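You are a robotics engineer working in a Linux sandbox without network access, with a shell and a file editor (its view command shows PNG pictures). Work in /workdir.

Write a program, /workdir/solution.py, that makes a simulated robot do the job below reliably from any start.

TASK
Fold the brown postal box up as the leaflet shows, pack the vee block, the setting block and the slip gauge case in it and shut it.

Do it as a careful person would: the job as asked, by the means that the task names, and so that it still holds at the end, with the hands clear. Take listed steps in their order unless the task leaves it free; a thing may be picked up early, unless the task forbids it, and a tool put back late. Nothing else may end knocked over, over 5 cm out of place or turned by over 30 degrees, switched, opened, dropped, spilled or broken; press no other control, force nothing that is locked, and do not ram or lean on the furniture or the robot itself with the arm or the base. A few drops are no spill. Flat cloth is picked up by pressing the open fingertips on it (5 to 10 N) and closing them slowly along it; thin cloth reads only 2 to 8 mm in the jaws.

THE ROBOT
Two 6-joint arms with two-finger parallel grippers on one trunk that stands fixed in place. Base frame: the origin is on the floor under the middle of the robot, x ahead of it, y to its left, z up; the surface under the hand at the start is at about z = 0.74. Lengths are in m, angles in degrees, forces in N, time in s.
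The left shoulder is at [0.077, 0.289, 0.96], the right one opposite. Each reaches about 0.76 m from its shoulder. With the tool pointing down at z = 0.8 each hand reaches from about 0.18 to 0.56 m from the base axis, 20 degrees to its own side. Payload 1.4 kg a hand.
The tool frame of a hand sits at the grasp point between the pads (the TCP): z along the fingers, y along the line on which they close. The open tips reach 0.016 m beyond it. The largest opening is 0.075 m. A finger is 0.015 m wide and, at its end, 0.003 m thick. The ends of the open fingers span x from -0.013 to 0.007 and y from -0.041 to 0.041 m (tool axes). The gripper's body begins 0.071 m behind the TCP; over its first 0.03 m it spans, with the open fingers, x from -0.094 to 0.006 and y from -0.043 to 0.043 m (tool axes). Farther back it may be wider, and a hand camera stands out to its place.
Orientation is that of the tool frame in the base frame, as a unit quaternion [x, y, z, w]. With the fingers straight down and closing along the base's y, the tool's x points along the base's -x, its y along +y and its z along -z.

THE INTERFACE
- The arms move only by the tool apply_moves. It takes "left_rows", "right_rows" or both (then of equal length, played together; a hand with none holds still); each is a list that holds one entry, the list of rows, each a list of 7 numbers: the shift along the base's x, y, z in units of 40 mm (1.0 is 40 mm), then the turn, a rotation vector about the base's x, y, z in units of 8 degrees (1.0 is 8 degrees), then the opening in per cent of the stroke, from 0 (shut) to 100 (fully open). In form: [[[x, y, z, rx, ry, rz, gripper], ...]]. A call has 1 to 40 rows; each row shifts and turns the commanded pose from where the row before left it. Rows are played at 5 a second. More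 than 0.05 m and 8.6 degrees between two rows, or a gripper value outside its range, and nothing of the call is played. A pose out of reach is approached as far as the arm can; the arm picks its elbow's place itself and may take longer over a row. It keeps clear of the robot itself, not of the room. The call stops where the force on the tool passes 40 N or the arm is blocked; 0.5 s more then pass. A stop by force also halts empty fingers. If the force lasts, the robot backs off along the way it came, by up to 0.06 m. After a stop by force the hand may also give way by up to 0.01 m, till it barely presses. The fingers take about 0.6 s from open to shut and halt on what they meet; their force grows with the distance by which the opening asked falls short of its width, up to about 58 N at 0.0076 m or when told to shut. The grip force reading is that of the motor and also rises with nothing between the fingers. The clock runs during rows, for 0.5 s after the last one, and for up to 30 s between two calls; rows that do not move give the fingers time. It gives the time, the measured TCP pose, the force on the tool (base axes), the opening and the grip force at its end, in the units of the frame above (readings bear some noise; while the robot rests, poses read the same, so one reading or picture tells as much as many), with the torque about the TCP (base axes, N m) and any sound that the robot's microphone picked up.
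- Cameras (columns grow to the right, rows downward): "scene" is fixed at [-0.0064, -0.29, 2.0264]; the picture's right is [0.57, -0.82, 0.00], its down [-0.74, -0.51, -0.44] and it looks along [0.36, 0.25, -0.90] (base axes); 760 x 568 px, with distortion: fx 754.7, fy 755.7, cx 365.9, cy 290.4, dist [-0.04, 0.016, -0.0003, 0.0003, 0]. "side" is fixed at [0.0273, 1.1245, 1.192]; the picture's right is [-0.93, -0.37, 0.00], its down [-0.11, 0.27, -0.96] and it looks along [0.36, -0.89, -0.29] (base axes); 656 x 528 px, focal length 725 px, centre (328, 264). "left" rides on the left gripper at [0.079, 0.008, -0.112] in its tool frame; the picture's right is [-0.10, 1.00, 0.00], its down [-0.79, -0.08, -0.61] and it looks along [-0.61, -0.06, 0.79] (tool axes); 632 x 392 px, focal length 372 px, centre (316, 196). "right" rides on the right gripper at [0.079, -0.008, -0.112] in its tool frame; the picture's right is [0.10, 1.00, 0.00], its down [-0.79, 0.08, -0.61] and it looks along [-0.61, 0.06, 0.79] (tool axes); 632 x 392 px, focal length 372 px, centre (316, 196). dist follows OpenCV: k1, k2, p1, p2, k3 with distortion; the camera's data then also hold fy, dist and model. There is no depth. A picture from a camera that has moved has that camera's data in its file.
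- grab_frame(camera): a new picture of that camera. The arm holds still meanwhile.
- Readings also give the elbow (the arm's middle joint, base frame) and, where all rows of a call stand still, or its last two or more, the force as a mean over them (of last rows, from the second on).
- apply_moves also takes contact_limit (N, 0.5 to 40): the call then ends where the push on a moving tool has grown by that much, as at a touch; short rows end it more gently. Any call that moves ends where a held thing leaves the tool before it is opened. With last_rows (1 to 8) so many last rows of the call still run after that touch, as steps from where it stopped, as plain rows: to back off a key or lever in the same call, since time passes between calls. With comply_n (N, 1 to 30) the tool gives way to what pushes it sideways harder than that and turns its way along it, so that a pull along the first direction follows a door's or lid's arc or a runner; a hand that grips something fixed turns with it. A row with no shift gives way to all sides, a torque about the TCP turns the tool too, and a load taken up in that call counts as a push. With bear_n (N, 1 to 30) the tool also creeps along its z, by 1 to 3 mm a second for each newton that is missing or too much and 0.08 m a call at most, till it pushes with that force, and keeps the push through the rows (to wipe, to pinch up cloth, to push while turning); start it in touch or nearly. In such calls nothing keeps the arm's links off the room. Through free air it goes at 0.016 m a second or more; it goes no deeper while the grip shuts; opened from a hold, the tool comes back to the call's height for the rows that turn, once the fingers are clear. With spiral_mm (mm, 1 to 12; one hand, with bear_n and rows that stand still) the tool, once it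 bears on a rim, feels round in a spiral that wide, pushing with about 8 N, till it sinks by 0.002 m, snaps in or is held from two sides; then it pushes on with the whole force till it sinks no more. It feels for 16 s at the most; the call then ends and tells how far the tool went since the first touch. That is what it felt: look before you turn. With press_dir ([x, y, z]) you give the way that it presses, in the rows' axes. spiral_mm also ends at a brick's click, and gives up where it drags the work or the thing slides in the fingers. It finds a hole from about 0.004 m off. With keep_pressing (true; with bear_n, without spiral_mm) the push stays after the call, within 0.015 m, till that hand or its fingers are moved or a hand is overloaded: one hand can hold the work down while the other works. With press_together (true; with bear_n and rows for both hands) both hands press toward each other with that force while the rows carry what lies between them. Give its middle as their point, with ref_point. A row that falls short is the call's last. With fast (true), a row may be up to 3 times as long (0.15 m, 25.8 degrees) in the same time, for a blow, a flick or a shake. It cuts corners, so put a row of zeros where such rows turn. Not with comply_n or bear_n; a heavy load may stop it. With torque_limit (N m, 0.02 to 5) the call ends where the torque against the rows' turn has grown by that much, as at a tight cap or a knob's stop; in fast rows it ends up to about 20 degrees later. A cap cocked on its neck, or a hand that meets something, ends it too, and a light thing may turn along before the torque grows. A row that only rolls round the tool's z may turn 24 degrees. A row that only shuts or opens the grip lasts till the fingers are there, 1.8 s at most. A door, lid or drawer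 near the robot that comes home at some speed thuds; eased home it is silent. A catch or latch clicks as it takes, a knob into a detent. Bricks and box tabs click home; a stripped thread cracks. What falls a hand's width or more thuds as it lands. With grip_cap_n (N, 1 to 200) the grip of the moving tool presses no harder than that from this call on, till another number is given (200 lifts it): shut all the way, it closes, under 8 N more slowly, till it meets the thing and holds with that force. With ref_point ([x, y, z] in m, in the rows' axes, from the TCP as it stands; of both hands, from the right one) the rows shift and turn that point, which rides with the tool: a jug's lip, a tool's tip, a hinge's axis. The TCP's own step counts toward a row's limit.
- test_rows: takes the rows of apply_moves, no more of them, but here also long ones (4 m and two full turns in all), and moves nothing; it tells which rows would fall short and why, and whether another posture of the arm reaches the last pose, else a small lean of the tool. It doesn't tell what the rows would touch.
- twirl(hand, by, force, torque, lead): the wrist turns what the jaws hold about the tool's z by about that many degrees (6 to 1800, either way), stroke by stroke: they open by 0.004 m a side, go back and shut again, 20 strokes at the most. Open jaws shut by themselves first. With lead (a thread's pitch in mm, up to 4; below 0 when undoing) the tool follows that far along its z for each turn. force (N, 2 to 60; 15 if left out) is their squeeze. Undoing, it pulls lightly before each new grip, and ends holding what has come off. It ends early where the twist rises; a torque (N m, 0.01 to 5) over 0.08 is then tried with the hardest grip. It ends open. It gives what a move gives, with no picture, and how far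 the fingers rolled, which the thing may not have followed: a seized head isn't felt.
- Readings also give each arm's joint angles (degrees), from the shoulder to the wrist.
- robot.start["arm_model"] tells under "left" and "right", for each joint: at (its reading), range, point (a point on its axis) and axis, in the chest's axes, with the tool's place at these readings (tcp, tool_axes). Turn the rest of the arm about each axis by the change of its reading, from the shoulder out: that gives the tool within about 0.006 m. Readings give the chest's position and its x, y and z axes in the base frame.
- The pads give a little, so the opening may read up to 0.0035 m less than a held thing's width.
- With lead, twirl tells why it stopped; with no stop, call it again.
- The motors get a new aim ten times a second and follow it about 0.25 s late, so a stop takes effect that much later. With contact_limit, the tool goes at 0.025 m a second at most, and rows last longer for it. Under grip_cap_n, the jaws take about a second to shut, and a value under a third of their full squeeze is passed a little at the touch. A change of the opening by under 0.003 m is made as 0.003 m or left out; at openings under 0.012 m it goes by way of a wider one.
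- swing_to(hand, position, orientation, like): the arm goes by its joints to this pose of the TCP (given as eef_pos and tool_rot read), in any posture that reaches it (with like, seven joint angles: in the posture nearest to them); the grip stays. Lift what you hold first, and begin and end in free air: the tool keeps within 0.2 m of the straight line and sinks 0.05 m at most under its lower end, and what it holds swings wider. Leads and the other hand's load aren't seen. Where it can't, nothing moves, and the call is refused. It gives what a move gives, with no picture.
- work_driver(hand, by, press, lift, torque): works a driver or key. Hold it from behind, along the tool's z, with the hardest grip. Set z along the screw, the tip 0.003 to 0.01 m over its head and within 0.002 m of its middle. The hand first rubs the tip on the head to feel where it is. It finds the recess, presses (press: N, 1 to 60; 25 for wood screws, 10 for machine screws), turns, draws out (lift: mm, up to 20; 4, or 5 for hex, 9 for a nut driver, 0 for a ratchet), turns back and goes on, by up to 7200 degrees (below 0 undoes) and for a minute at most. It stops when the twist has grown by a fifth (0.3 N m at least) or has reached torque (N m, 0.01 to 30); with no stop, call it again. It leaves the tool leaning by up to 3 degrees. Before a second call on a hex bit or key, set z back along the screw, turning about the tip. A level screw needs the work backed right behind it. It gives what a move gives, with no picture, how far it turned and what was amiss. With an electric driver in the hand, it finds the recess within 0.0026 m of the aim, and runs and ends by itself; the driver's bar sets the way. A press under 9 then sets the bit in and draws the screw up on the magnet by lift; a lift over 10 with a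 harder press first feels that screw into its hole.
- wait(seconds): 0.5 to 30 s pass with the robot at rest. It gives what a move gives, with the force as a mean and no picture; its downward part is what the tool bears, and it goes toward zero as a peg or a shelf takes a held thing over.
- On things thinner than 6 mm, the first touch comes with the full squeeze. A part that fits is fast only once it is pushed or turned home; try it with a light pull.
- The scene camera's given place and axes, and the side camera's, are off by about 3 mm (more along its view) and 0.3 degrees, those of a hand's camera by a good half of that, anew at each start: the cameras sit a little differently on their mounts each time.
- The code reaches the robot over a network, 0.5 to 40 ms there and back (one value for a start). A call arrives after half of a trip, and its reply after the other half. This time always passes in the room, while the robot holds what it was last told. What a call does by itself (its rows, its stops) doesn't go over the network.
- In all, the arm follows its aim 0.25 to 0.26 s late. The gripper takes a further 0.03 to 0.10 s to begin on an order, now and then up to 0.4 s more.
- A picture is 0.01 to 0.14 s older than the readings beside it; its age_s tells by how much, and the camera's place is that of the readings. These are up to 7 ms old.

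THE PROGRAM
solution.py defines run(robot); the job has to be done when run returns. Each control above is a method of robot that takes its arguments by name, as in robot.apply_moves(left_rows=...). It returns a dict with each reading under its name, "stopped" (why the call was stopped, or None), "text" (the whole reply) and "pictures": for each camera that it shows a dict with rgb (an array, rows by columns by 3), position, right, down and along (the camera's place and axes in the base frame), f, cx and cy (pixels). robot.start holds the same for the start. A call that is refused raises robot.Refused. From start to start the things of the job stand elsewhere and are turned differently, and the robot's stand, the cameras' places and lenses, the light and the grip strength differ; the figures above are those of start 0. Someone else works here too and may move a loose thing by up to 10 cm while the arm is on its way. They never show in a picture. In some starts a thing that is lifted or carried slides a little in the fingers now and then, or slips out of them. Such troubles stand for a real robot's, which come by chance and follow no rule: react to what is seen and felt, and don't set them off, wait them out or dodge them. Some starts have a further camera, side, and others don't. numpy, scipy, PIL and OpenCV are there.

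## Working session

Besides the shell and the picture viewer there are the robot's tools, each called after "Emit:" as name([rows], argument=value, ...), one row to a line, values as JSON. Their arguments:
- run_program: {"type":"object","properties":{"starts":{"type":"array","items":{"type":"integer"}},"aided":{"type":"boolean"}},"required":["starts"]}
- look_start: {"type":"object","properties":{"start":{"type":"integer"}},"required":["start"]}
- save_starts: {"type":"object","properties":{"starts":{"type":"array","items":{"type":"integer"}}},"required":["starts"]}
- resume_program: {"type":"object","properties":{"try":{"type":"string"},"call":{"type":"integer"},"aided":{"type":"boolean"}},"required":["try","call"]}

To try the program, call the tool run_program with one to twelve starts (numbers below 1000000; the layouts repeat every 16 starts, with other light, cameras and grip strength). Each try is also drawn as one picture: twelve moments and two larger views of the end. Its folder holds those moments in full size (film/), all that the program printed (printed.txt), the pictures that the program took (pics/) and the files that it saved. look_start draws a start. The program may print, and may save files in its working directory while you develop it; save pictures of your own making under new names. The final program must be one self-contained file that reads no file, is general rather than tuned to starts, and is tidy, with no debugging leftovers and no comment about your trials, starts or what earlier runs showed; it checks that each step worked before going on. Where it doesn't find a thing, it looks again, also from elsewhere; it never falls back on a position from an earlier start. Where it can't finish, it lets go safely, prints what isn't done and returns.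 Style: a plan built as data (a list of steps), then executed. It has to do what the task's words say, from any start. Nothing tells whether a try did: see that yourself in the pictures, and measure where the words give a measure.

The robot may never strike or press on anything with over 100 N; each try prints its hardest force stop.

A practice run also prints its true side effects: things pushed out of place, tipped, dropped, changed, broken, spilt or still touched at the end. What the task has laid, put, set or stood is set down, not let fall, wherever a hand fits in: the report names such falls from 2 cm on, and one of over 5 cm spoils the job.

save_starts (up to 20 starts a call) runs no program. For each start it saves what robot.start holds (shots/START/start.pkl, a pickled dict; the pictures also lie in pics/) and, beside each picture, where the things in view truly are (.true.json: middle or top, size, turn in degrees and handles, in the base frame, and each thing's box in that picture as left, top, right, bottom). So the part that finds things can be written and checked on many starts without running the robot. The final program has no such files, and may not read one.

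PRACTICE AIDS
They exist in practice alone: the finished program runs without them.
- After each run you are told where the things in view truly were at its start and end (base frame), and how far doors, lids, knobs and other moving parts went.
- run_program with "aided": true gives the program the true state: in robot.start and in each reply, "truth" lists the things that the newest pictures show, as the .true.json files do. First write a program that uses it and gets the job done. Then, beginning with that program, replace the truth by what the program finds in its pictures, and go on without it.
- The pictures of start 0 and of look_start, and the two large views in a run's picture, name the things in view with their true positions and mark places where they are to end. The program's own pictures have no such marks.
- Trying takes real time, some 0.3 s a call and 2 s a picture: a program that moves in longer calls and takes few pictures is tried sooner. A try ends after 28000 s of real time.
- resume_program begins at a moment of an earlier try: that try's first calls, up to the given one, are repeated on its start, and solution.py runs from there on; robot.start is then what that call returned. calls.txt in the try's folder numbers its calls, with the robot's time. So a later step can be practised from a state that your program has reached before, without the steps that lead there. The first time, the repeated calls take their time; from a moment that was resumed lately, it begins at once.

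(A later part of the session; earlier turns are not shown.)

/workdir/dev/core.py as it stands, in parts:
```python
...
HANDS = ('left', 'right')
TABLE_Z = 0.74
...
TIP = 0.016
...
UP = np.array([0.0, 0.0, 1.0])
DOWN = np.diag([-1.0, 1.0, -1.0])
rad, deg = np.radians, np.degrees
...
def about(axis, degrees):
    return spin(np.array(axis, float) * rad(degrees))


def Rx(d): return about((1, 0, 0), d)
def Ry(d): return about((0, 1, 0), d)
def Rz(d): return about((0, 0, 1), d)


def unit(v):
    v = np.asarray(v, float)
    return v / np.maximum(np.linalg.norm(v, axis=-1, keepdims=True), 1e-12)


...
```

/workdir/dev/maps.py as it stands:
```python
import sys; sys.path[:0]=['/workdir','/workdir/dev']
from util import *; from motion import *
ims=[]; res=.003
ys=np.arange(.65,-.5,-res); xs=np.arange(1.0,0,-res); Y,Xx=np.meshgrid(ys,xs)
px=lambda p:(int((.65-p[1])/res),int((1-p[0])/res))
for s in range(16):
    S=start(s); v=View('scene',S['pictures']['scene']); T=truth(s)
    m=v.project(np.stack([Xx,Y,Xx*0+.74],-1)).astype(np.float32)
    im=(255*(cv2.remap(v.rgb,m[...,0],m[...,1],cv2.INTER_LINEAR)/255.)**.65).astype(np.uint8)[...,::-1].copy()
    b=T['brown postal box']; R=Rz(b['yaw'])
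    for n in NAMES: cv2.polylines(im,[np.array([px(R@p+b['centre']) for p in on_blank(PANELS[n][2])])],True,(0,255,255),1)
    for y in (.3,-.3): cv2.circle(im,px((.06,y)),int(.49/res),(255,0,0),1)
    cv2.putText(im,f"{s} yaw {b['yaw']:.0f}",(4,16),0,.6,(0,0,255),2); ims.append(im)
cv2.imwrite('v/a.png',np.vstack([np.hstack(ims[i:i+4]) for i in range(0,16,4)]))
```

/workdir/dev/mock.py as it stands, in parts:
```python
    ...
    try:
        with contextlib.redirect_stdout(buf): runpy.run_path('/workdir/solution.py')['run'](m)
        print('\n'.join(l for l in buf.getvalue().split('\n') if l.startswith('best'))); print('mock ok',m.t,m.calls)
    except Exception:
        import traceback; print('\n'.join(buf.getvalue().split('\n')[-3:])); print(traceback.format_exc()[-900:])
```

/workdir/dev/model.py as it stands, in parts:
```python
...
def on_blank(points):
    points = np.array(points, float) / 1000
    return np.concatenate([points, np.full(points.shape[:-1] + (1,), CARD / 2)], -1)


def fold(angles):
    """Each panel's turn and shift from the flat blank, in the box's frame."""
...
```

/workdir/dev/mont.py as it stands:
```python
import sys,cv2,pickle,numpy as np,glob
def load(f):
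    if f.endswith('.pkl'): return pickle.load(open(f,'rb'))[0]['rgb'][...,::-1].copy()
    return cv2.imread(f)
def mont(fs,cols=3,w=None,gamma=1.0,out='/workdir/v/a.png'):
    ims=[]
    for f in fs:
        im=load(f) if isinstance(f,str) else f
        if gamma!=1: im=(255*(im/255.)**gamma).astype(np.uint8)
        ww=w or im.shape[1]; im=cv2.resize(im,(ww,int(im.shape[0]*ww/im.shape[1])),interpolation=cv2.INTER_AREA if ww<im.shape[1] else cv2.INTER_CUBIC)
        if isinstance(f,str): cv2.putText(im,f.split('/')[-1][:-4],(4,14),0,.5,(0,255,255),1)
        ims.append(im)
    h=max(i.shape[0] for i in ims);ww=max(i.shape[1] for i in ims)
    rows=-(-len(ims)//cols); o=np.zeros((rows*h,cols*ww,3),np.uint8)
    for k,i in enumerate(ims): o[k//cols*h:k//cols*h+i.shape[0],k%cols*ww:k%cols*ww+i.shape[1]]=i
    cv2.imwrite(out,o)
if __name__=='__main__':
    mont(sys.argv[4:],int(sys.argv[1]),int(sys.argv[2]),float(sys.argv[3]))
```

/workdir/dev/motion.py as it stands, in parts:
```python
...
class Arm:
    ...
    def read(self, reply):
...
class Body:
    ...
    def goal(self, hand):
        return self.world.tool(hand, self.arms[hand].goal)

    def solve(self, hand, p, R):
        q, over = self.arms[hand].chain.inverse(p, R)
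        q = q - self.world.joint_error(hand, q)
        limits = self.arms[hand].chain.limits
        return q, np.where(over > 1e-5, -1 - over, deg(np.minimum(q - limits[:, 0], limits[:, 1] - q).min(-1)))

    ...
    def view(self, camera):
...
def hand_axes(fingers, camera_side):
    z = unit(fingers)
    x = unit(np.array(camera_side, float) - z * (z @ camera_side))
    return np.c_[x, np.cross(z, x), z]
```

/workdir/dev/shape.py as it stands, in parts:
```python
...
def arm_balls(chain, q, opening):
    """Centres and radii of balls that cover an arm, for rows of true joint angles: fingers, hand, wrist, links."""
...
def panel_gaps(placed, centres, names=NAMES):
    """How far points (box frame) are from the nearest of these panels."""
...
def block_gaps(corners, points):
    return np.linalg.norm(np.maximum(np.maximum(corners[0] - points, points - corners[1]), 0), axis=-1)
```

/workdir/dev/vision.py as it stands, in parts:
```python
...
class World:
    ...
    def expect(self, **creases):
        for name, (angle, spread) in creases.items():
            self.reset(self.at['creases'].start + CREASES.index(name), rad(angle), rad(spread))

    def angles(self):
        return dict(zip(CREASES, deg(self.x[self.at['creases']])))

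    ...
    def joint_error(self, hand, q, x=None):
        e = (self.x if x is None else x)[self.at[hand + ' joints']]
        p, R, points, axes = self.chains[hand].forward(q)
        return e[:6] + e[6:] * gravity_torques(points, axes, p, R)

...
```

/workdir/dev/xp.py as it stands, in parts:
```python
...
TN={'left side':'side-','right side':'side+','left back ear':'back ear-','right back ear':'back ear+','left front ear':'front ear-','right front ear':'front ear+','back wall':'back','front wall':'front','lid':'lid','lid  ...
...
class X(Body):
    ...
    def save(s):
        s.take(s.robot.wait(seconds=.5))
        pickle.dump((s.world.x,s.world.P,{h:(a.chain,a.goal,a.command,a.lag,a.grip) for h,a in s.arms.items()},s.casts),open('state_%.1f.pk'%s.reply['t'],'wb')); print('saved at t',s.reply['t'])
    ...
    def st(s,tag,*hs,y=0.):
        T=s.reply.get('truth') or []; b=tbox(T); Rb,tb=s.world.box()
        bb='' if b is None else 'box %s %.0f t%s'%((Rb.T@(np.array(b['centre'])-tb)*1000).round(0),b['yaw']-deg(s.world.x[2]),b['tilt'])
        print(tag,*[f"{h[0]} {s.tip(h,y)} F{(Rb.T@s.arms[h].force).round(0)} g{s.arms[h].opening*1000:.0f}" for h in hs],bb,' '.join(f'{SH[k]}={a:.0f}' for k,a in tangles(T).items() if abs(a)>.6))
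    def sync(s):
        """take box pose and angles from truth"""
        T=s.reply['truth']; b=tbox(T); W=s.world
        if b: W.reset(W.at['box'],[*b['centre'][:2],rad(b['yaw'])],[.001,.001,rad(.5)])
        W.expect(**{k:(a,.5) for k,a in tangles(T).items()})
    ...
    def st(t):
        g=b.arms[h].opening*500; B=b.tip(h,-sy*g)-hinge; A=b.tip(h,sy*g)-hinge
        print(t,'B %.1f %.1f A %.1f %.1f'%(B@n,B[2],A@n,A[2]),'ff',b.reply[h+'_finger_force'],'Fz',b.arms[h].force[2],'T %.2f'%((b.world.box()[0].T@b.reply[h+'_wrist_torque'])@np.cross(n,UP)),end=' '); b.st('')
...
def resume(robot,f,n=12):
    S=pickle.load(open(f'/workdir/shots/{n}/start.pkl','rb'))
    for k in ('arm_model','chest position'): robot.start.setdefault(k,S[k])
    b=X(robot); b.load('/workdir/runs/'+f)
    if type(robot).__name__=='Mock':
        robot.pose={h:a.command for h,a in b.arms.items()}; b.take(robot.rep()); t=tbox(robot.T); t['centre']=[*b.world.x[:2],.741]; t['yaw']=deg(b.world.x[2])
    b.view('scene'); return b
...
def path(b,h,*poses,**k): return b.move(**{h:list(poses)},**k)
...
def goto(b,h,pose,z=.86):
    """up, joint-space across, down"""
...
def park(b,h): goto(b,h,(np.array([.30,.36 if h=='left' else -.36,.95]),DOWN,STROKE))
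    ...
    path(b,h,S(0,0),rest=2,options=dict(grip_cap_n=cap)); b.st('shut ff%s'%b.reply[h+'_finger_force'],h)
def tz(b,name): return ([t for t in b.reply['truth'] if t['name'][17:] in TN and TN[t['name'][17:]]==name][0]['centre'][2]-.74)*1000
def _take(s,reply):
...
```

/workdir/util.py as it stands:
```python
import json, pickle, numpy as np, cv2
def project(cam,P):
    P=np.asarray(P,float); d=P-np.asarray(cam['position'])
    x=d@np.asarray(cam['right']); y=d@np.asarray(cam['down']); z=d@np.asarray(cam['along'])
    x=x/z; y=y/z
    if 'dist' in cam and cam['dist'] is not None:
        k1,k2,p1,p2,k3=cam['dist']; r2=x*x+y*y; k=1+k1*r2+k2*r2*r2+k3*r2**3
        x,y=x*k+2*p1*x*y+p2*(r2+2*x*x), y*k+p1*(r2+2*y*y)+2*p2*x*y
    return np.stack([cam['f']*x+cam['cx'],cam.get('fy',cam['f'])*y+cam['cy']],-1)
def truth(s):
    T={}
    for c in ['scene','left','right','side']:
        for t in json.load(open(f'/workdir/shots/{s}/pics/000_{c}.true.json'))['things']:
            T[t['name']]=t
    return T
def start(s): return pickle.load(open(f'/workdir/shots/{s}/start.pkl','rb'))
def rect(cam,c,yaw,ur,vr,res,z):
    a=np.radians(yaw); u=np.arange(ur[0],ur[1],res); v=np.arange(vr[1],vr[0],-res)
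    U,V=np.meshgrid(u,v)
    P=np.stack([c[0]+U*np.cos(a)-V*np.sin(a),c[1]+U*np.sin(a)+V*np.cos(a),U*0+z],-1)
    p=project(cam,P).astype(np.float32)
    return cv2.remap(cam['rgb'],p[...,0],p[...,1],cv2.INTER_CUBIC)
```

```bash
cd /workdir; python3 dev/maps.py; python3 -c "
from util import *
import json
T=truth(15)
for k in ['brown postal box','brown postal box inside','brown postal box left side','brown postal box inner wall','brown postal box lid','brown postal box left front ear','vee block','slip gauge case']: print(json.dumps(T[k])[:620])
"; ls runs; ls runs/022*
```

```text
{"name": "brown postal box", "centre": [0.428, 0.008, 0.741], "size": [0.163, 0.143, 0.003], "yaw": -45.0, "tilt": 0, "foot_top_z": [0.74, 0.743], "box": [343, 294, 464, 353]}
{"name": "brown postal box inside", "top": [0.429, 0.009, 0.743], "size": [0.136, 0.106], "yaw": -45.0}
{"name": "brown postal box left side", "centre": [0.357, 0.08, 0.741], "moves": "turns", "axis": [0.71, 0.7, 0.0], "pivot": [0.371, 0.066, 0.741], "now": 0.0, "shut_open": [90.0, 0.0], "box": [392, 333, 477, 364]}
{"name": "brown postal box inner wall", "centre": [0.332, -0.087, 0.741], "handles": [[0.325, -0.094, 0.741]], "moves": "turns", "axis": [-0.7, 0.71, 0.0], "pivot": [0.345, -0.074, 0.741], "now": -0.0, "shut_open": [90.0, 0.0], "box": [433, 286, 500, 327]}
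{"name": "brown postal box lid", "centre": [0.554, 0.132, 0.741], "moves": "turns", "axis": [0.7, -0.71, 0.0], "pivot": [0.506, 0.085, 0.741], "now": -0.0, "shut_open": [90.0, 0.0], "box": [252, 316, 367, 378]}
{"name": "brown postal box left front ear", "centre": [0.292, 0.015, 0.741], "handles": [[0.286, -0.003, 0.741]], "moves": "turns", "axis": [-0.7, 0.71, 0.0], "pivot": [0.308, 0.032, 0.741], "now": 0.0, "shut_open": [90.0, 0.0], "box": [464, 327, 496, 343]}
{"name": "vee block", "centre": [0.608, -0.138, 0.752], "size": [0.04, 0.045, 0.025], "yaw": -61.0, "tilt": 0, "foot_top_z": [0.74, 0.765], "box": [315, 259, 342, 280]}
{"name": "slip gauge case", "centre": [0.664, -0.053, 0.751], "size": [0.072, 0.044, 0.022], "yaw": 60.0, "tilt": 0, "foot_top_z": [0.74, 0.762], "box": [263, 270, 308, 299]}
002_start7
003_start7
004_start13
004_start14
005_start11
006_start7
007_start12
008_start12
009_start12
010_start12
011_start12
012_start12
013_start12
014_start15
015_start15
016_start15
017_start15
018_start15
019_start15
020_start15
021_start15
022_start15
calls.txt
film
film.png
pics
printed.txt
solution.py
```

View /workdir/v/a.png

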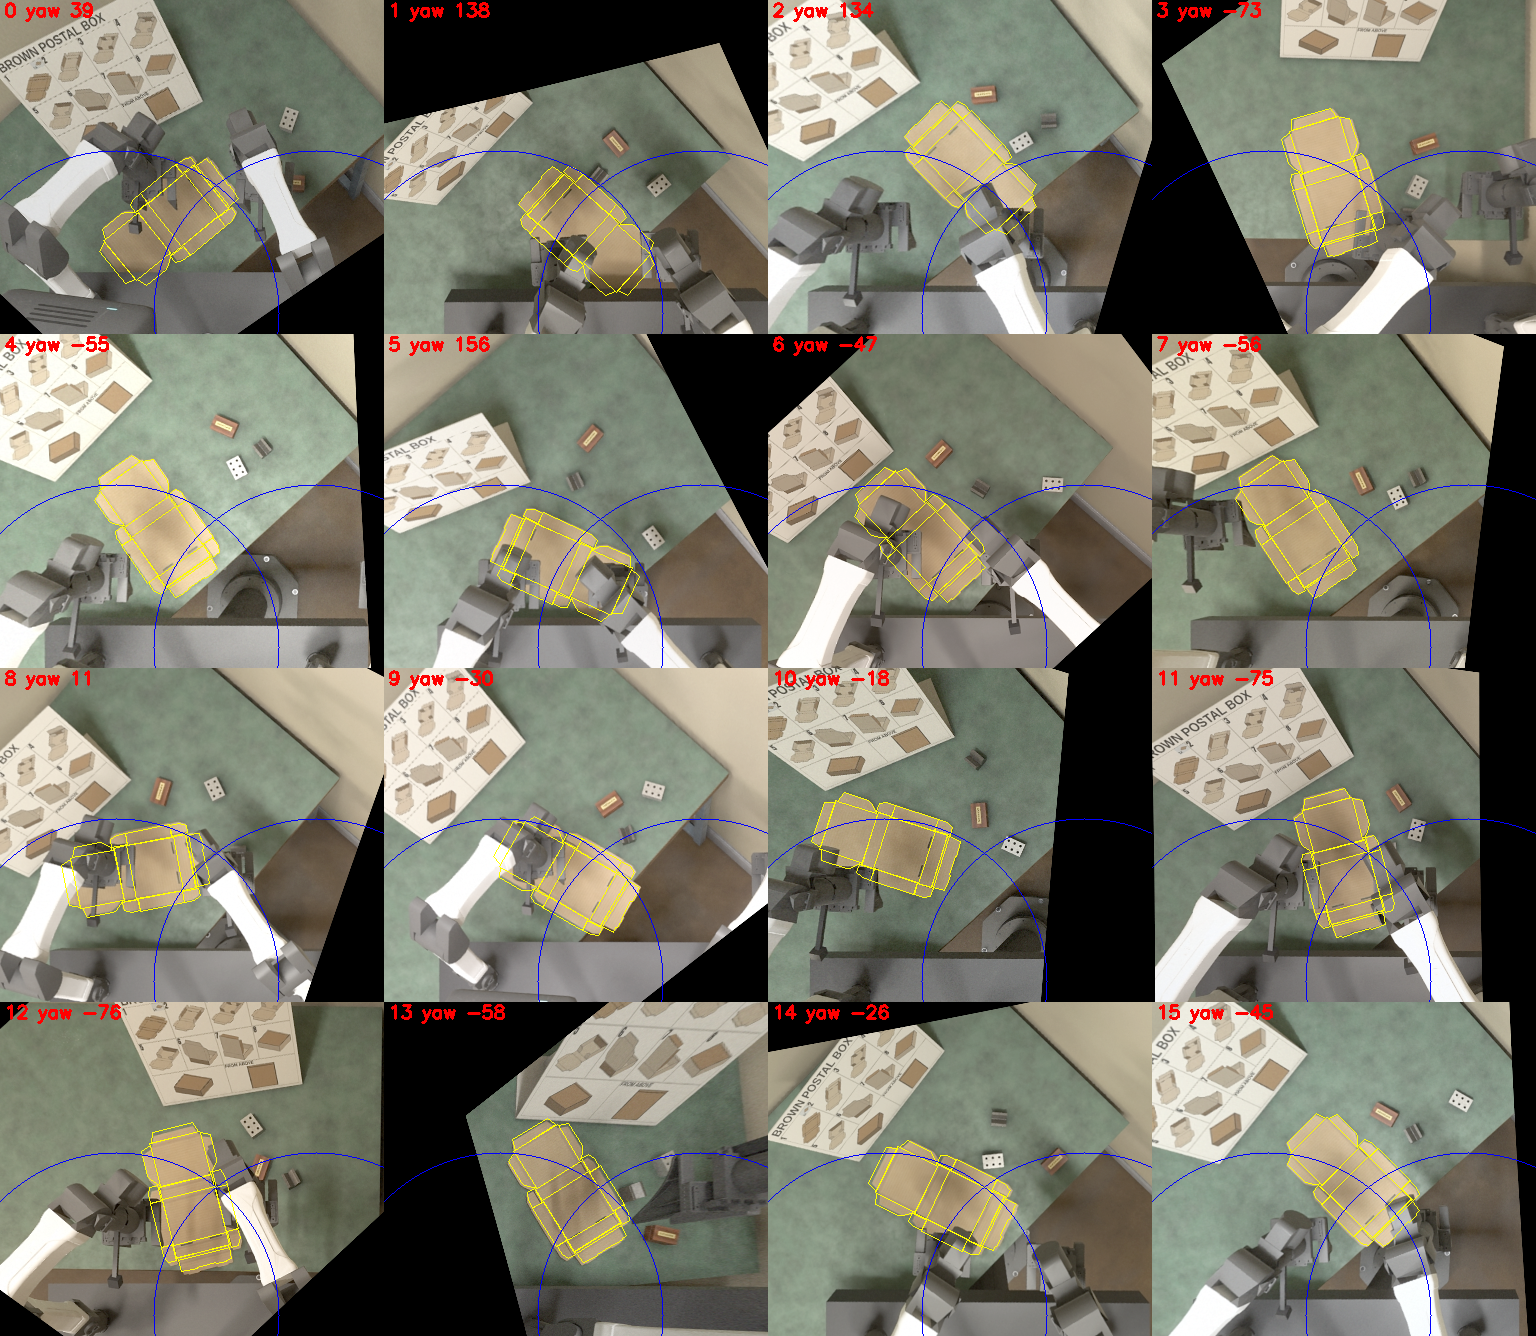

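```bash
cd /workdir; cat > dev/xq.py <<'EOF'
"""second generation experiment helpers"""
from xp import *
from itertools import product
def other(h): return HANDS[1-HANDS.index(h)]
def tilted(frame,crease,angle,lift=0):
    a,c=on_blank(PANELS[crease][1]); T=about(unit(c-a),-angle); R,t=frame
    return R@T,R@(a-T@a)+t+UP*lift/1000
def at(x,y,yaw,lift=0): return Rz(yaw),np.array([x,y,TABLE_Z+lift/1000])
def P(frame,tip,fingers,cam,g,y=0.):
    Rb,tb=frame; R=Rb@hand_axes(np.array(fingers,float),np.array(cam,float))
    return (Rb@np.array(tip)/1000+tb-R@[0,y/1000,TIP],R,g/1000)
def pinch(b,name,s,along,pitch,cs,g,angles={},frame=None,off=0.,back=0.,roll=0.):
    a,c=on_blank(PANELS[name][1]); w=unit(c-a); n=np.cross(UP,w)
    R,t=fold({**b.world.angles(),**angles})[name]
    f=-n*np.cos(rad(pitch))+w*np.sin(rad(pitch)); x=(w*np.cos(rad(pitch))+n*np.sin(rad(pitch)))*cs
    T=about(w,roll); f,x=T@f,T@x
    p=(a+c)/2+(n*s+w*along+UP*off-f*back)/1000
    return P(frame or b.world.box(),(R@p+t)*1000,R@f,R@x,g)
def balls(b,h,poses):
    p=np.array([x[0] for x in poses]);R=np.array([x[1] for x in poses]);g=np.array([x[2] for x in poses])
    q,m=b.solve(h,p,R)
    if len(q)>1 and np.abs(np.diff(q[:,5])).max()>2.2: m=m*0-1
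    return (*arm_balls(b.arms[h].chain,q+b.world.joint_error(h,q),g),m)
def rate(b,h,poses,against=None,angles={},frame=None):
    c,r,m=balls(b,h,poses); d=dict(joint=m.min())
    if m.min()<0: return d
    big=BALL_DEPTH>.05; Rb,tb=frame or b.world.box()
    d.update(table=(c[:,big,2]-r[big]-TABLE_Z).min()*1e3+5,chest=(block_gaps(CHEST,c)-r).min()*1e3-5,
      box=(panel_gaps(fold({**b.world.angles(),**angles}),(c[:,big]-tb)@Rb)-r[big]).min()*1e3+8)
    if against is not None:
        co,ro,_=against; co=co.reshape(-1,3); ro=np.tile(ro,len(co)//len(ro)); c=c.reshape(-1,3); r=np.tile(r,len(c)//len(r))
        from scipy.spatial.distance import cdist
        d['arm']=(cdist(c,co)-r[:,None]-ro).min()*1e3-10
    return d
def choose(b,f,hands=HANDS,against=None,cost=lambda *a:0,angles={},frame=None,quiet=False,**kw):
    L=[]
    for a in product(*kw.values()):
        poses=f(*a)
        for h in hands:
            d=rate(b,h,poses,against,angles,frame); m=min(d.values()); L.append((min(m,18)-cost(*a)-50*(m<1),h,a,d))
    s,h,a,d=max(L,key=lambda x:x[0])
    if not quiet: print('best',h,dict(zip(kw,a)),{k:round(float(x)) for k,x in d.items()})
    return h,a,balls(b,h,f(*a))
SPOTS=[(u,v) for u in (-45,0,45) for v in (-40,0,40,140,200)]
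def hold(b,h,against,spots=SPOTS,depth=18):
    foot=b.arms[h].chain.foot
    def f(spot,pi,la,yaw,z=None):
        Rb,tb=b.world.box(); p=Rb@[*spot,3]/1000+tb; R=Rz(deg(np.arctan2(*(p-foot)[1::-1])))@Ry(-pi)@Rx(la)@Rz(yaw)@DOWN
        return [(p-R[:,2]*(TIP+z/1000),R,0.) for z in ((0,40) if z is None else z)]
    _,a,B=choose(b,f,(h,),against,lambda s,pi,la,yaw:abs(pi)*.3+abs(la)*.3,spot=spots,pi=(0,12,24),la=(-15,0,15),yaw=(-90,-45,0,45,90))
    hi,lo,pr=f(*a,z=(45,8,-depth)); goto(b,h,hi); path(b,h,lo); path(b,h,pr,speed=.006,rest=1); b.above=hi
def unhold(b,h): path(b,h,b.above); park(b,h)
def shut(b,h,cap=30): path(b,h,(None,None,0.),rest=2,options=dict(grip_cap_n=cap))
def opened(b,h,g): path(b,h,(None,None,g/1000),rest=1)
def back_off(b,h,d=45): p,R=b.goal(h); path(b,h,(p-R[:,2]*d/1000+UP*.01,None,None),speed=.02)
def shift_box(b,x,y,yaw,names=('side-','side+')):
    x0=np.array([*b.world.x[:2],deg(b.world.x[2])]); F=[at(*z,lift=1) for z in np.linspace(x0,[x,y,yaw],7)]
    h,a,_=choose(b,lambda n,al,pi,cs:[pinch(b,n,18,al,pi,cs,3,frame=f) for f in F[::3]],cost=lambda n,al,pi,cs:abs(pi)*.1,frame=at(9,9,0),n=names,al=(-40,0,40),pi=range(-45,46,15),cs=(-1,1))
    S=lambda g,**k:pinch(b,a[0],18,*a[1:],g,**k)
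    goto(b,h,S(30,back=45)); path(b,h,S(30)); shut(b,h); path(b,h,*[S(0,frame=f) for f in F],rest=1); opened(b,h,30); back_off(b,h); park(b,h); b.view('scene'); b.reply['truth']=b.truth; b.sync(); print('box',b.world.x[:2]*1000,deg(b.world.x[2]))
EOF
cat > solution.py <<'EOF'
import sys; sys.path.insert(0,'/workdir/dev')
from xq import *
def run(robot):
    b=resume(robot,'021_start15/state_304.1.pk',15)
    park(b,'left'); back_off(b,'right'); park(b,'right'); b.st('start')
    if type(robot).__name__=='Mock': b.sync=lambda:0
    b.sync()
    shift_box(b,.40,.05,-62,('side-',)); b.world.x[:3]=b.world.x[:3] if type(robot).__name__!='Mock' else [.4,.05,rad(-62)]
    F=b.world.box(); T=tilted(F,'side-',15)
    h,a,B=choose(b,lambda al,pi,cs:[pinch(b,'side+',16,al,pi,cs,40,frame=T,roll=18,back=k) for k in (45,0)]+[pinch(b,'side+',16,al,pi,cs,3,{'side+':x}) for x in (45,80,112)],cost=lambda al,pi,cs:abs(pi)*.1,al=(-30,0,30),pi=range(-40,41,10),cs=(-1,1))
    S=lambda g,x=0,**k:pinch(b,'side+',16,*a,g,{'side+':x},**k)
    o=other(h)
    _,c,_=choose(b,lambda al,pi,cs:[pinch(b,'side-',16,al,pi,cs,3,frame=tilted(F,'side-',t)) for t in (0,22)],(o,),balls(b,h,[S(40,frame=T,roll=18)]),cost=lambda al,pi,cs:abs(pi)*.1,al=(-30,0,30),pi=range(-40,41,10),cs=(-1,1))
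    H=lambda g,t=0,**k:pinch(b,'side-',16,*c,g,frame=tilted(F,'side-',t),**k)
    goto(b,o,H(30,back=45)); path(b,o,H(30)); shut(b,o); goto(b,h,S(40,frame=T,roll=18,back=50))
    path(b,o,*[H(0,t) for t in (7,14,22)],rest=2); b.st('tilted %.0f'%tz(b,'side+'),o)
    path(b,h,S(40,frame=T,roll=18)); b.st('in %.0f'%tz(b,'side+'),h); shut(b,h); b.st('shut',h); opened(b,o,20); back_off(b,o); park(b,o); b.st('alone',h)
    path(b,h,S(0,45),*[S(0,x) for x in np.linspace(50,112,8)],rest=5); b.st('rolled',h)
    path(b,h,*[S(0,x) for x in np.linspace(112,60,6)],turn=7); opened(b,h,30); back_off(b,h); park(b,h); b.st('done'); b.sync()
    if type(robot).__name__=='Mock': b.world.expect(**{'side+':(55,1)})
    b.save()
    for n in ('front ear-','front ear+','back ear-','back ear+'):
        a0,a1=on_blank(PANELS[n][1]); sg=np.sign(abs(a1[0])-abs(a0[0]))
        h,a,B=choose(b,lambda pi,cs:[pinch(b,n,25,2*sg,-pi*sg,cs,3,{n:x}) for x in (0,45,90,135)],cost=lambda pi,cs:abs(pi-90)*.1,pi=range(50,121,10),cs=(-1,1))
        hold(b,other(h),B); b.sync()
        S=lambda g,x=0,**k:pinch(b,n,25,2*sg,-a[0]*sg,a[1],g,{n:x},**k)
        goto(b,h,S(26,back=45)); path(b,h,S(26)); shut(b,h); b.st(n,h)
        path(b,h,*[S(0,x) for x in np.linspace(15,135,9)],turn=7.5,rest=3); b.st('rolled',h)
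        path(b,h,*[S(0,x) for x in np.linspace(120,75,4)],turn=7.5); opened(b,h,26); back_off(b,h); park(b,h); unhold(b,other(h)); b.st('done'); b.sync()
    b.save()
EOF
sed -i 's/solution.py.)\[.run.\](m)/solution.py")["run"](m)/; s/run_path(.\/workdir/run_path("\/workdir/' dev/mock.py
python3 - <<'EOF'
s=open('/workdir/dev/mock.py').read()
s=s.replace("print('\\n'.join(buf.getvalue().split('\\n')[-3:]))","print('\\n'.join(l for l in buf.getvalue().split('\\n') if l.startswith('best')))").replace("[-900:]","[-600:]")
open('/workdir/dev/mock.py','w').write(s)
s=open('/workdir/dev/xp.py').read()
s=s.replace("def tz(b,name): return ([t for t in b.reply['truth'] if t['name'][17:] in TN and TN[t['name'][17:]]==name][0]['centre'][2]-.74)*1000","def tz(b,name): return ([t['centre'][2] for t in b.reply['truth'] if t['name'][17:] in TN and TN[t['name'][17:]]==name]+[0])[0]*1000-740")
open('/workdir/dev/xp.py','w').write(s)
EOF
time python3 dev/mock.py 15
```

```text
best left {'n': 'side-', 'al': -40, 'pi': 0, 'cs': -1} {'joint': 25, 'table': 57, 'chest': 27, 'box': 8628}
best right {'al': 0, 'pi': -10, 'cs': 1} {'joint': 24, 'table': 39, 'chest': 128, 'box': 46}
best left {'al': 0, 'pi': 0, 'cs': -1} {'joint': 31, 'table': 28, 'chest': 35, 'box': 36, 'arm': 162}
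best left {'pi': 90, 'cs': -1} {'joint': -1}
best right {'spot': (45, -40), 'pi': 0, 'la': 0, 'yaw': -45} {'joint': 29, 'table': 57, 'chest': 113, 'box': 34, 'arm': 24}
olled',h)
    ~~~~^^^^^^^^^^^^^^^^^^^^^^^^^^^^^^^^^^^^^^^^^^^^^^^^^^^^^^^^^^^^^^
  File "/workdir/dev/xp.py", line 142, in path
    def path(b,h,*poses,**k): return b.move(**{h:list(poses)},**k)
                                     ~~~~~~^^^^^^^^^^^^^^^^^^^^^^^
  File "/workdir/dev/motion.py", line 120, in move
    raise RuntimeError(f'{hand} hand out of reach {margin.round(1)} {deg(q[margin.argmin()])}')
RuntimeError: left hand out of reach [ 25.3  24.7  24.2  23.7  23.1  16.5   8.9   1.1  -6.7 -14.6 -22.5 -30.6 -38.6 -46.7 -54.8 -61.1 -53.  -44.9] [  31.3   17.9  156.2  -18.4   76.1 -179.1]

real	0m2.354s
user	0m2.332s
sys	0m0.135s
```

```bash
cd /workdir; cat >> dev/xq.py <<'EOF'
def ear(b,n,top=160):
    a0,a1=on_blank(PANELS[n][1]); sg=np.sign(abs(a1[0])-abs(a0[0])); su=np.sign(a0[0])
    def S(x,le,yaw,off=-5,back=0):
        p,R,_=pinch(b,n,35,-2*sg,-90*sg,1,0,{n:x},off=off); tip=p+R[:,2]*TIP
        R=b.world.box()[0]@Ry(le*su)@Rz(yaw)@DOWN
        return tip-R[:,2]*(TIP+back/1000),R,0.
    h,a,B=choose(b,lambda le,yaw:[S(x,le,yaw) for x in (0,80,160)],cost=lambda le,yaw:abs(le-90+b.world.angles()['side'+n[-1]])*.2,le=(0,10,20,30),yaw=(-90,90))
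    hold(b,other(h),B); b.sync()
    goto(b,h,S(0,*a,off=-22,back=45)); path(b,h,S(0,*a,off=-22))
    path(b,h,*[S(x,*a) for x in np.linspace(0,90,6)],speed=.009); b.st(n,h)
    path(b,h,*[S(x,*a) for x in np.linspace(105,top,5)],speed=.009,rest=3); b.st('rolled',h)
    path(b,h,*[S(x,*a) for x in np.linspace(top,60,5)],S(60,*a,back=45)); park(b,h); unhold(b,other(h)); b.st('done'); b.sync()
EOF
python3 - <<'EOF'
s=open('/workdir/solution.py').read()
s=s[:s.index("        a0,a1=on_blank")]+"        ear(b,n)\n    b.save()\n"
open('/workdir/solution.py','w').write(s)
EOF
time python3 dev/mock.py 15
```

```text
best left {'n': 'side-', 'al': -40, 'pi': 0, 'cs': -1} {'joint': 25, 'table': 57, 'chest': 27, 'box': 8628}
best right {'al': 0, 'pi': -10, 'cs': 1} {'joint': 24, 'table': 39, 'chest': 128, 'box': 46}
best left {'al': 0, 'pi': 0, 'cs': -1} {'joint': 31, 'table': 28, 'chest': 35, 'box': 36, 'arm': 162}
best left {'le': 20, 'yaw': 90} {'joint': 33, 'table': 61, 'chest': 25, 'box': 37}
best right {'spot': (45, -40), 'pi': 0, 'la': 0, 'yaw': -45} {'joint': 29, 'table': 57, 'chest': 113, 'box': 34, 'arm': 30}
best right {'le': 30, 'yaw': 90} {'joint': 33, 'table': 53, 'chest': 119, 'box': 37}
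best left {'spot': (-45, -40), 'pi': 0, 'la': 0, 'yaw': 45} {'joint': 40, 'table': 57, 'chest': 75, 'box': 49, 'arm': 23}
best left {'le': 30, 'yaw': 90} {'joint': 53, 'table': 55, 'chest': 105, 'box': 37}
best right {'spot': (0, -40), 'pi': 0, 'la': 0, 'yaw': -45} {'joint': 26, 'table': 57, 'chest': 94, 'box': 57, 'arm': 43}
best right {'le': 30, 'yaw': 90} {'joint': -1}
best left {'spot': (-45, -40), 'pi': 0, 'la': 0, 'yaw': -90} {'joint': 32, 'table': 57, 'chest': 82, 'box': 49, 'arm': 38}
r/dev/xq.py", line 69, in ear
    goto(b,h,S(0,*a,off=-22,back=45)); path(b,h,S(0,*a,off=-22))
                                       ~~~~^^^^^^^^^^^^^^^^^^^^^
  File "/workdir/dev/xp.py", line 142, in path
    def path(b,h,*poses,**k): return b.move(**{h:list(poses)},**k)
                                     ~~~~~~^^^^^^^^^^^^^^^^^^^^^^^
  File "/workdir/dev/motion.py", line 120, in move
    raise RuntimeError(f'{hand} hand out of reach {margin.round(1)} {deg(q[margin.argmin()])}')
RuntimeError: right hand out of reach [-1.  -1.  -1.  -1.  -1.1 -1.1 -1.1 -1.1] [21.9 88.7 13.3 82.  58.5 -2.2]

real	0m5.802s
user	0m5.927s
sys	0m0.080s
```

```bash
cd /workdir; python3 - <<'EOF'
s=open('/workdir/dev/xq.py').read()
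s=s.replace("def S(x,le,yaw,off=-5,back=0):","def S(x,le,lv,yaw,off=-5,back=0):").replace("@Ry(le*su)@Rz(yaw)@DOWN","@Rx(lv)@Ry(le*su)@Rz(yaw)@DOWN")
s=s.replace("lambda le,yaw:[S(x,le,yaw) for x in (0,80,160)],cost=lambda le,yaw:abs(le-90+b.world.angles()['side'+n[-1]])*.2,le=(0,10,20,30),yaw=(-90,90)","lambda *a:[S(0,*a,off=-22,back=45)]+[S(x,*a) for x in (0,80,160)],cost=lambda le,lv,yaw:np.hypot(le-90+b.world.angles()['side'+n[-1]],lv)*.2,le=(0,10,20,30),lv=(-24,-12,0,12,24),yaw=(-90,90)")
open('/workdir/dev/xq.py','w').write(s)
s=open('/workdir/solution.py').read()
s=s.replace(".40,.05,-62",".39,.035,-62").replace("[.4,.05,","[.39,.035,")
open('/workdir/solution.py','w').write(s)
EOF
time python3 dev/mock.py 15 | tail -4
```

```text
best right {'spot': (0, -40), 'pi': 0, 'la': 0, 'yaw': -45} {'joint': 30, 'table': 57, 'chest': 85, 'box': 57, 'arm': 44}
best right {'le': 30, 'lv': 24, 'yaw': 90} {'joint': 46, 'table': 51, 'chest': 131, 'box': 35}
best left {'spot': (-45, -40), 'pi': 0, 'la': 0, 'yaw': -90} {'joint': 32, 'table': 57, 'chest': 71, 'box': 49, 'arm': 61}
mock ok 177.9 72
real	0m6.554s
user	0m6.705s
sys	0m0.056s
```

Emit:
resume_program(try="021_start15", call=125, aided=true)

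```text
start 15: the program ran to its end; ended at 501 s after 73 calls; force stops 1, the hardest at 40 N; side effects: none; picture: runs/023_start15/film.png
truly, at the start (base frame, m): brown postal box middle [0.428, 0.008, 0.741], turned -45.0 degrees; vee block middle [0.608, -0.138, 0.752], turned -61.0 degrees; brown postal box inside top [0.429, 0.009, 0.743], turned -45.0 degrees; setting block middle [0.703, -0.279, 0.75], turned 60.0 degrees; slip gauge case middle [0.664, -0.053, 0.751], turned 60.0 degrees; brown postal box left side middle [0.357, 0.08, 0.741], turned to 0.0 degrees (shut 90.0, open 0.0); brown postal box left front ear middle [0.292, 0.015, 0.741], turned to 0.0 degrees (shut 90.0, open 0.0); brown postal box inner wall middle [0.332, -0.087, 0.741], turned to -0.0 degrees (shut 90.0, open 0.0); brown postal box right front ear middle [0.434, -0.128, 0.741], turned to 0.0 degrees (shut 90.0, open 0.0); brown postal box left back ear middle [0.422, 0.143, 0.741], turned to 0.0 degrees (shut 90.0, open 0.0); brown postal box wall top middle [0.348, -0.071, 0.741], turned to -0.0 degrees (shut 90.0, open 0.0); brown postal box front wall middle [0.364, -0.056, 0.741], turned to -0.0 degrees (shut 90.0, open 0.0); brown postal box back wall middle [0.493, 0.072, 0.741], turned to -0.0 degrees (shut 90.0, open 0.0); brown postal box right side middle [0.499, -0.063, 0.741], turned to 0.0 degrees (shut 90.0, open 0.0); brown postal box left lid wing middle [0.491, 0.199, 0.741], turned to 0.0 degrees (shut 90.0, open 0.0); brown postal box lid middle [0.554, 0.132, 0.741], turned to -0.0 degrees (shut 90.0, open 0.0)
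truly, at the end (base frame, m): brown postal box middle [0.379, 0.046, 0.743], turned -63.0 degrees; vee block middle [0.608, -0.138, 0.752], turned -61.0 degrees; brown postal box inside top [0.381, 0.047, 0.744], turned -63.0 degrees; setting block middle [0.703, -0.279, 0.75], turned 60.0 degrees; slip gauge case middle [0.664, -0.053, 0.751], turned 60.0 degrees; brown postal box left back ear middle [0.417, 0.17, 0.756], turned to -0.0 degrees (shut 90.0, open 0.0); brown postal box left side middle [0.337, 0.129, 0.758], turned to 52.3 degrees (shut 90.0, open 0.0); brown postal box right front ear middle [0.343, -0.085, 0.741], turned to -5.1 degrees (shut 90.0, open 0.0); brown postal box left lid wing middle [0.497, 0.209, 0.742], turned to 0.2 degrees (shut 90.0, open 0.0); brown postal box left front ear middle [0.256, 0.087, 0.759], turned to 1.2 degrees (shut 90.0, open 0.0); brown postal box right side middle [0.425, -0.043, 0.742], turned to -0.1 degrees (shut 90.0, open 0.0); brown postal box inner wall middle [0.259, -0.015, 0.741], turned to 0.0 degrees (shut 90.0, open 0.0); brown postal box wall top middle [0.278, -0.005, 0.742], turned to 0.7 degrees (shut 90.0, open 0.0); brown postal box back wall middle [0.46, 0.087, 0.742], turned to 0.3 degrees (shut 90.0, open 0.0); brown postal box front wall middle [0.298, 0.005, 0.743], turned to -2.5 degrees (shut 90.0, open 0.0); brown postal box lid middle [0.536, 0.126, 0.742], turned to 0.3 degrees (shut 90.0, open 0.0)
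truly, parts that move: brown postal box left side turns from 90 (shut) to 0 (open) degrees: 0 at the start, 0 to 59.8 on the way, 52.3 at the end; brown postal box left front ear turns from 90 (shut) to 0 (open) degrees: 0 at the start, 0 to 1.2 on the way, 1.2 at the end; brown postal box inner wall turns from 90 (shut) to 0 (open) degrees: -0 at the start, -0.1 to -0 on the way, 0 at the end; brown postal box right front ear turns from 90 (shut) to 0 (open) degrees: 0 at the start, -30.3 to 1 on the way, -5.1 at the end; brown postal box left back ear turns from 90 (shut) to 0 (open) degrees: 0 at the start, 0 to 0 on the way, -0 at the end; brown postal box wall top turns from 90 (shut) to 0 (open) degrees: -0 at the start, -0 to 0.7 on the way, 0.7 at the end; brown postal box front wall turns from 90 (shut) to 0 (open) degrees: -0 at the start, -2.9 to 0.1 on the way, -2.5 at the end; brown postal box back wall turns from 90 (shut) to 0 (open) degrees: -0 at the start, -0 to 1 on the way, 0.3 at the end
0 box [-12.  -5.   3.] -1 t1 s+=1 bk=1 fe+=1 fr=-3 tp=1 s-=47
done box [-12.  -5.   3.] -1 t1 s-=47 fe+=1 bk=1 s+=1 tp=1 fr=-3
saved at t 368.6
best left {'le': 30, 'lv': -12, 'yaw': 90} {'joint': 23, 'table': 41, 'chest': 27, 'box': 26}
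best right {'spot': (0, -40), 'pi': 0, 'la': 0, 'yaw': -45} {'joint': 30, 'table': 57, 'chest': 74, 'box': 57, 'arm': 24}
TEXT left hand out of reach, approached as far as the arm can: row 3 (row 3: the arm would meet the robot's body; short by 0.008 m and 1.0 degrees)
front ear- l [-79.3 -70.8  51.9] F[-2. -5.  1.] g0 box [0. 0. 1.] 0 t0 fe-=1 tp=1 s-=52 s+=1 fe+=1
rolled l [-93.9 -36.5  38.9] F[-1. -3.  2.] g0 box [0. 0. 1.] 0 t0 s-=52 fe-=1 tp=1 s+=1 fe+=1
done box [0. 0. 2.] 0 t0 s-=52 fe+=1 fe-=1 s+=1 tp=1 fr=-2
best right {'le': 30, 'lv': 0, 'yaw': 90} {'joint': 38, 'table': 37, 'chest': 92, 'box': 41}
best left {'spot': (-45, -40), 'pi': 0, 'la': 0, 'yaw': -90} {'joint': 33, 'table': 57, 'chest': 59, 'box': 54, 'arm': 41}
front ear+ r [ 97.8 -74.   34.8] F[-1. -6.  1.] g0 box [ 1. -0.  2.] -2 t0 s-=52 fe-=1 tp=1
rolled r [ 98.5 -37.8  15.5] F[-1. -6.  1.] g0 box [ 1. -0.  2.] -2 t0 s-=52 fe-=1 tp=1
done box [ 1. -0.  2.] -2 t1 s-=52 fe+=-6 fe-=1 tp=1 fr=-2
best left {'le': 30, 'lv': 0, 'yaw': 90} {'joint': 50, 'table': 53, 'chest': 90, 'box': 38}
best right {'spot': (0, -40), 'pi': 0, 'la': 0, 'yaw': -45} {'joint': 30, 'table': 57, 'chest': 74, 'box': 57, 'arm': 39}
back ear- l [-77.1  72.8  51.2] F[ 2.  6. -2.] g0 box [0. 0. 1.] 0 t0 tp=1 s-=52 fe-=1
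rolled l [-91.9  35.9  40.5] F[ 2.  3. -2.] g0 box [0. 0. 1.] 0 t0 s-=52 tp=1 fe-=1
done box [0. 0. 2.] 0 t1 s-=52 fe+=-6 fe-=1 tp=1 fr=-2
best right {'le': 30, 'lv': 12, 'yaw': 90} {'joint': 25, 'table': 36, 'chest': 105, 'box': 43}
best left {'spot': (-45, -40), 'pi': 0, 'la': 0, 'yaw': -90} {'joint': 33, 'table': 57, 'chest': 60, 'box': 54, 'arm': 79}
TEXT stops so far: 1, the hardest at 40 N
TEXT stopped in row 4 (right hand): the force on the tool passed its limit at 40 N (the readings are from after the stop); the commanded pose is now the measured one
STOP stopped in row 4 (right hand): the force on the tool passed its limit at 40 N (the readings are from after the stop); the commanded pose is now the measured one
back ear+ r [101.3  72.   31. ] F[ 2. 11. -3.] g0 box [-3.  1.  2.] 2 t0 s-=52 fe-=1 tp=1
rolled r [101.2  35.3  12.4] F[ 2.  8. -2.] g0 box [-3.  1.  2.] 2 t0 s-=52 fe-=1 tp=1
done box [-3.  1.  3.] 2 t1 s-=52 fe+=-5 fe-=1 tp=1 fr=-2
saved at t 501.0
```

```bash
cd /workdir; head -22 runs/023_start15/printed.txt | cut -c1-330; ls runs/023_start15/film; python3 dev/mont.py 3 520 0.7 $(ls runs/023_start15/film/* | sed -n '1,6p')
```

```text
TEXT left joints allow a turn about the tool's z of: [100.0, -140.0]
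TEXT right joints allow a turn about the tool's z of: [130.0, -110.0]
start box [ 1. -2.  2.] 0 t1 s-=60 fe+=1 fr=-2
best left {'n': 'side-', 'al': -40, 'pi': 0, 'cs': -1} {'joint': 25, 'table': 57, 'chest': 26, 'box': 8641}
box [388.  36.] -62.0
best right {'al': -30, 'pi': -10, 'cs': 1} {'joint': 19, 'table': 39, 'chest': 129, 'box': 46}
best left {'al': 0, 'pi': 0, 'cs': -1} {'joint': 27, 'table': 24, 'chest': 21, 'box': 36, 'arm': 164}
tilted 9 l [-96.1  -1.1  10.3] F[ 0. -0.  4.] g2 box [-10.  -5.   5.] -1 t2 s-=37 s+=1 bk=1 fr=-2 fe+=1
in 9 r [90.  27.3 45.4] F[ 3.  5. -2.] g40 box [-10.  -5.   5.] -1 t2 s-=37 s+=1 fe+=1 bk=1 fr=-2
shut r [89.7 27.  45.5] F[ 0. -1. -3.] g0 box [-10.  -5.   5.] -1 t2 s-=37 s+=1 fe+=1 bk=1 fr=-2
alone r [89.7 27.  45.5] F[-0. -1. -2.] g0 box [-12.  -5.   3.] -1 t1 s+=1 fe+=1 bk=1 fr=-3 tp=1 s-=47
rolled r [75.  27.7 14.3] F[  4. -10.   1.] g0 box [-12.  -5.   3.] -1 t1 s+=1 bk=1 fe+=1 fr=-3 tp=1 s-=47
done box [-12.  -5.   3.] -1 t1 s-=47 fe+=1 bk=1 s+=1 tp=1 fr=-3
saved at t 368.6
best left {'le': 30, 'lv': -12, 'yaw': 90} {'joint': 23, 'table': 41, 'chest': 27, 'box': 26}
best right {'spot': (0, -40), 'pi': 0, 'la': 0, 'yaw': -45} {'joint': 30, 'table': 57, 'chest': 74, 'box': 57, 'arm': 24}
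TEXT left hand out of reach, approached as far as the arm can: row 3 (row 3: the arm would meet the robot's body; short by 0.008 m and 1.0 degrees)
front ear- l [-79.3 -70.8  51.9] F[-2. -5.  1.] g0 box [0. 0. 1.] 0 t0 fe-=1 tp=1 s-=52 s+=1 fe+=1
rolled l [-93.9 -36.5  38.9] F[-1. -3.  2.] g0 box [0. 0. 1.] 0 t0 s-=52 fe-=1 tp=1 s+=1 fe+=1
done box [0. 0. 2.] 0 t0 s-=52 fe+=1 fe-=1 s+=1 tp=1 fr=-2
best right {'le': 30, 'lv': 0, 'yaw': 90} {'joint': 38, 'table': 37, 'chest': 92, 'box': 41}
best left {'spot': (-45, -40), 'pi': 0, 'la': 0, 'yaw': -90} {'joint': 33, 'table': 57, 'chest': 59, 'box': 54, 'arm': 41}
00_303s.png
01_304s.png
02_320s.png
03_328s.png
04_346s.png
05_368s.png
06_388s.png
07_408s.png
08_433s.png
09_459s.png
10_484s.png
11_501s.png
```

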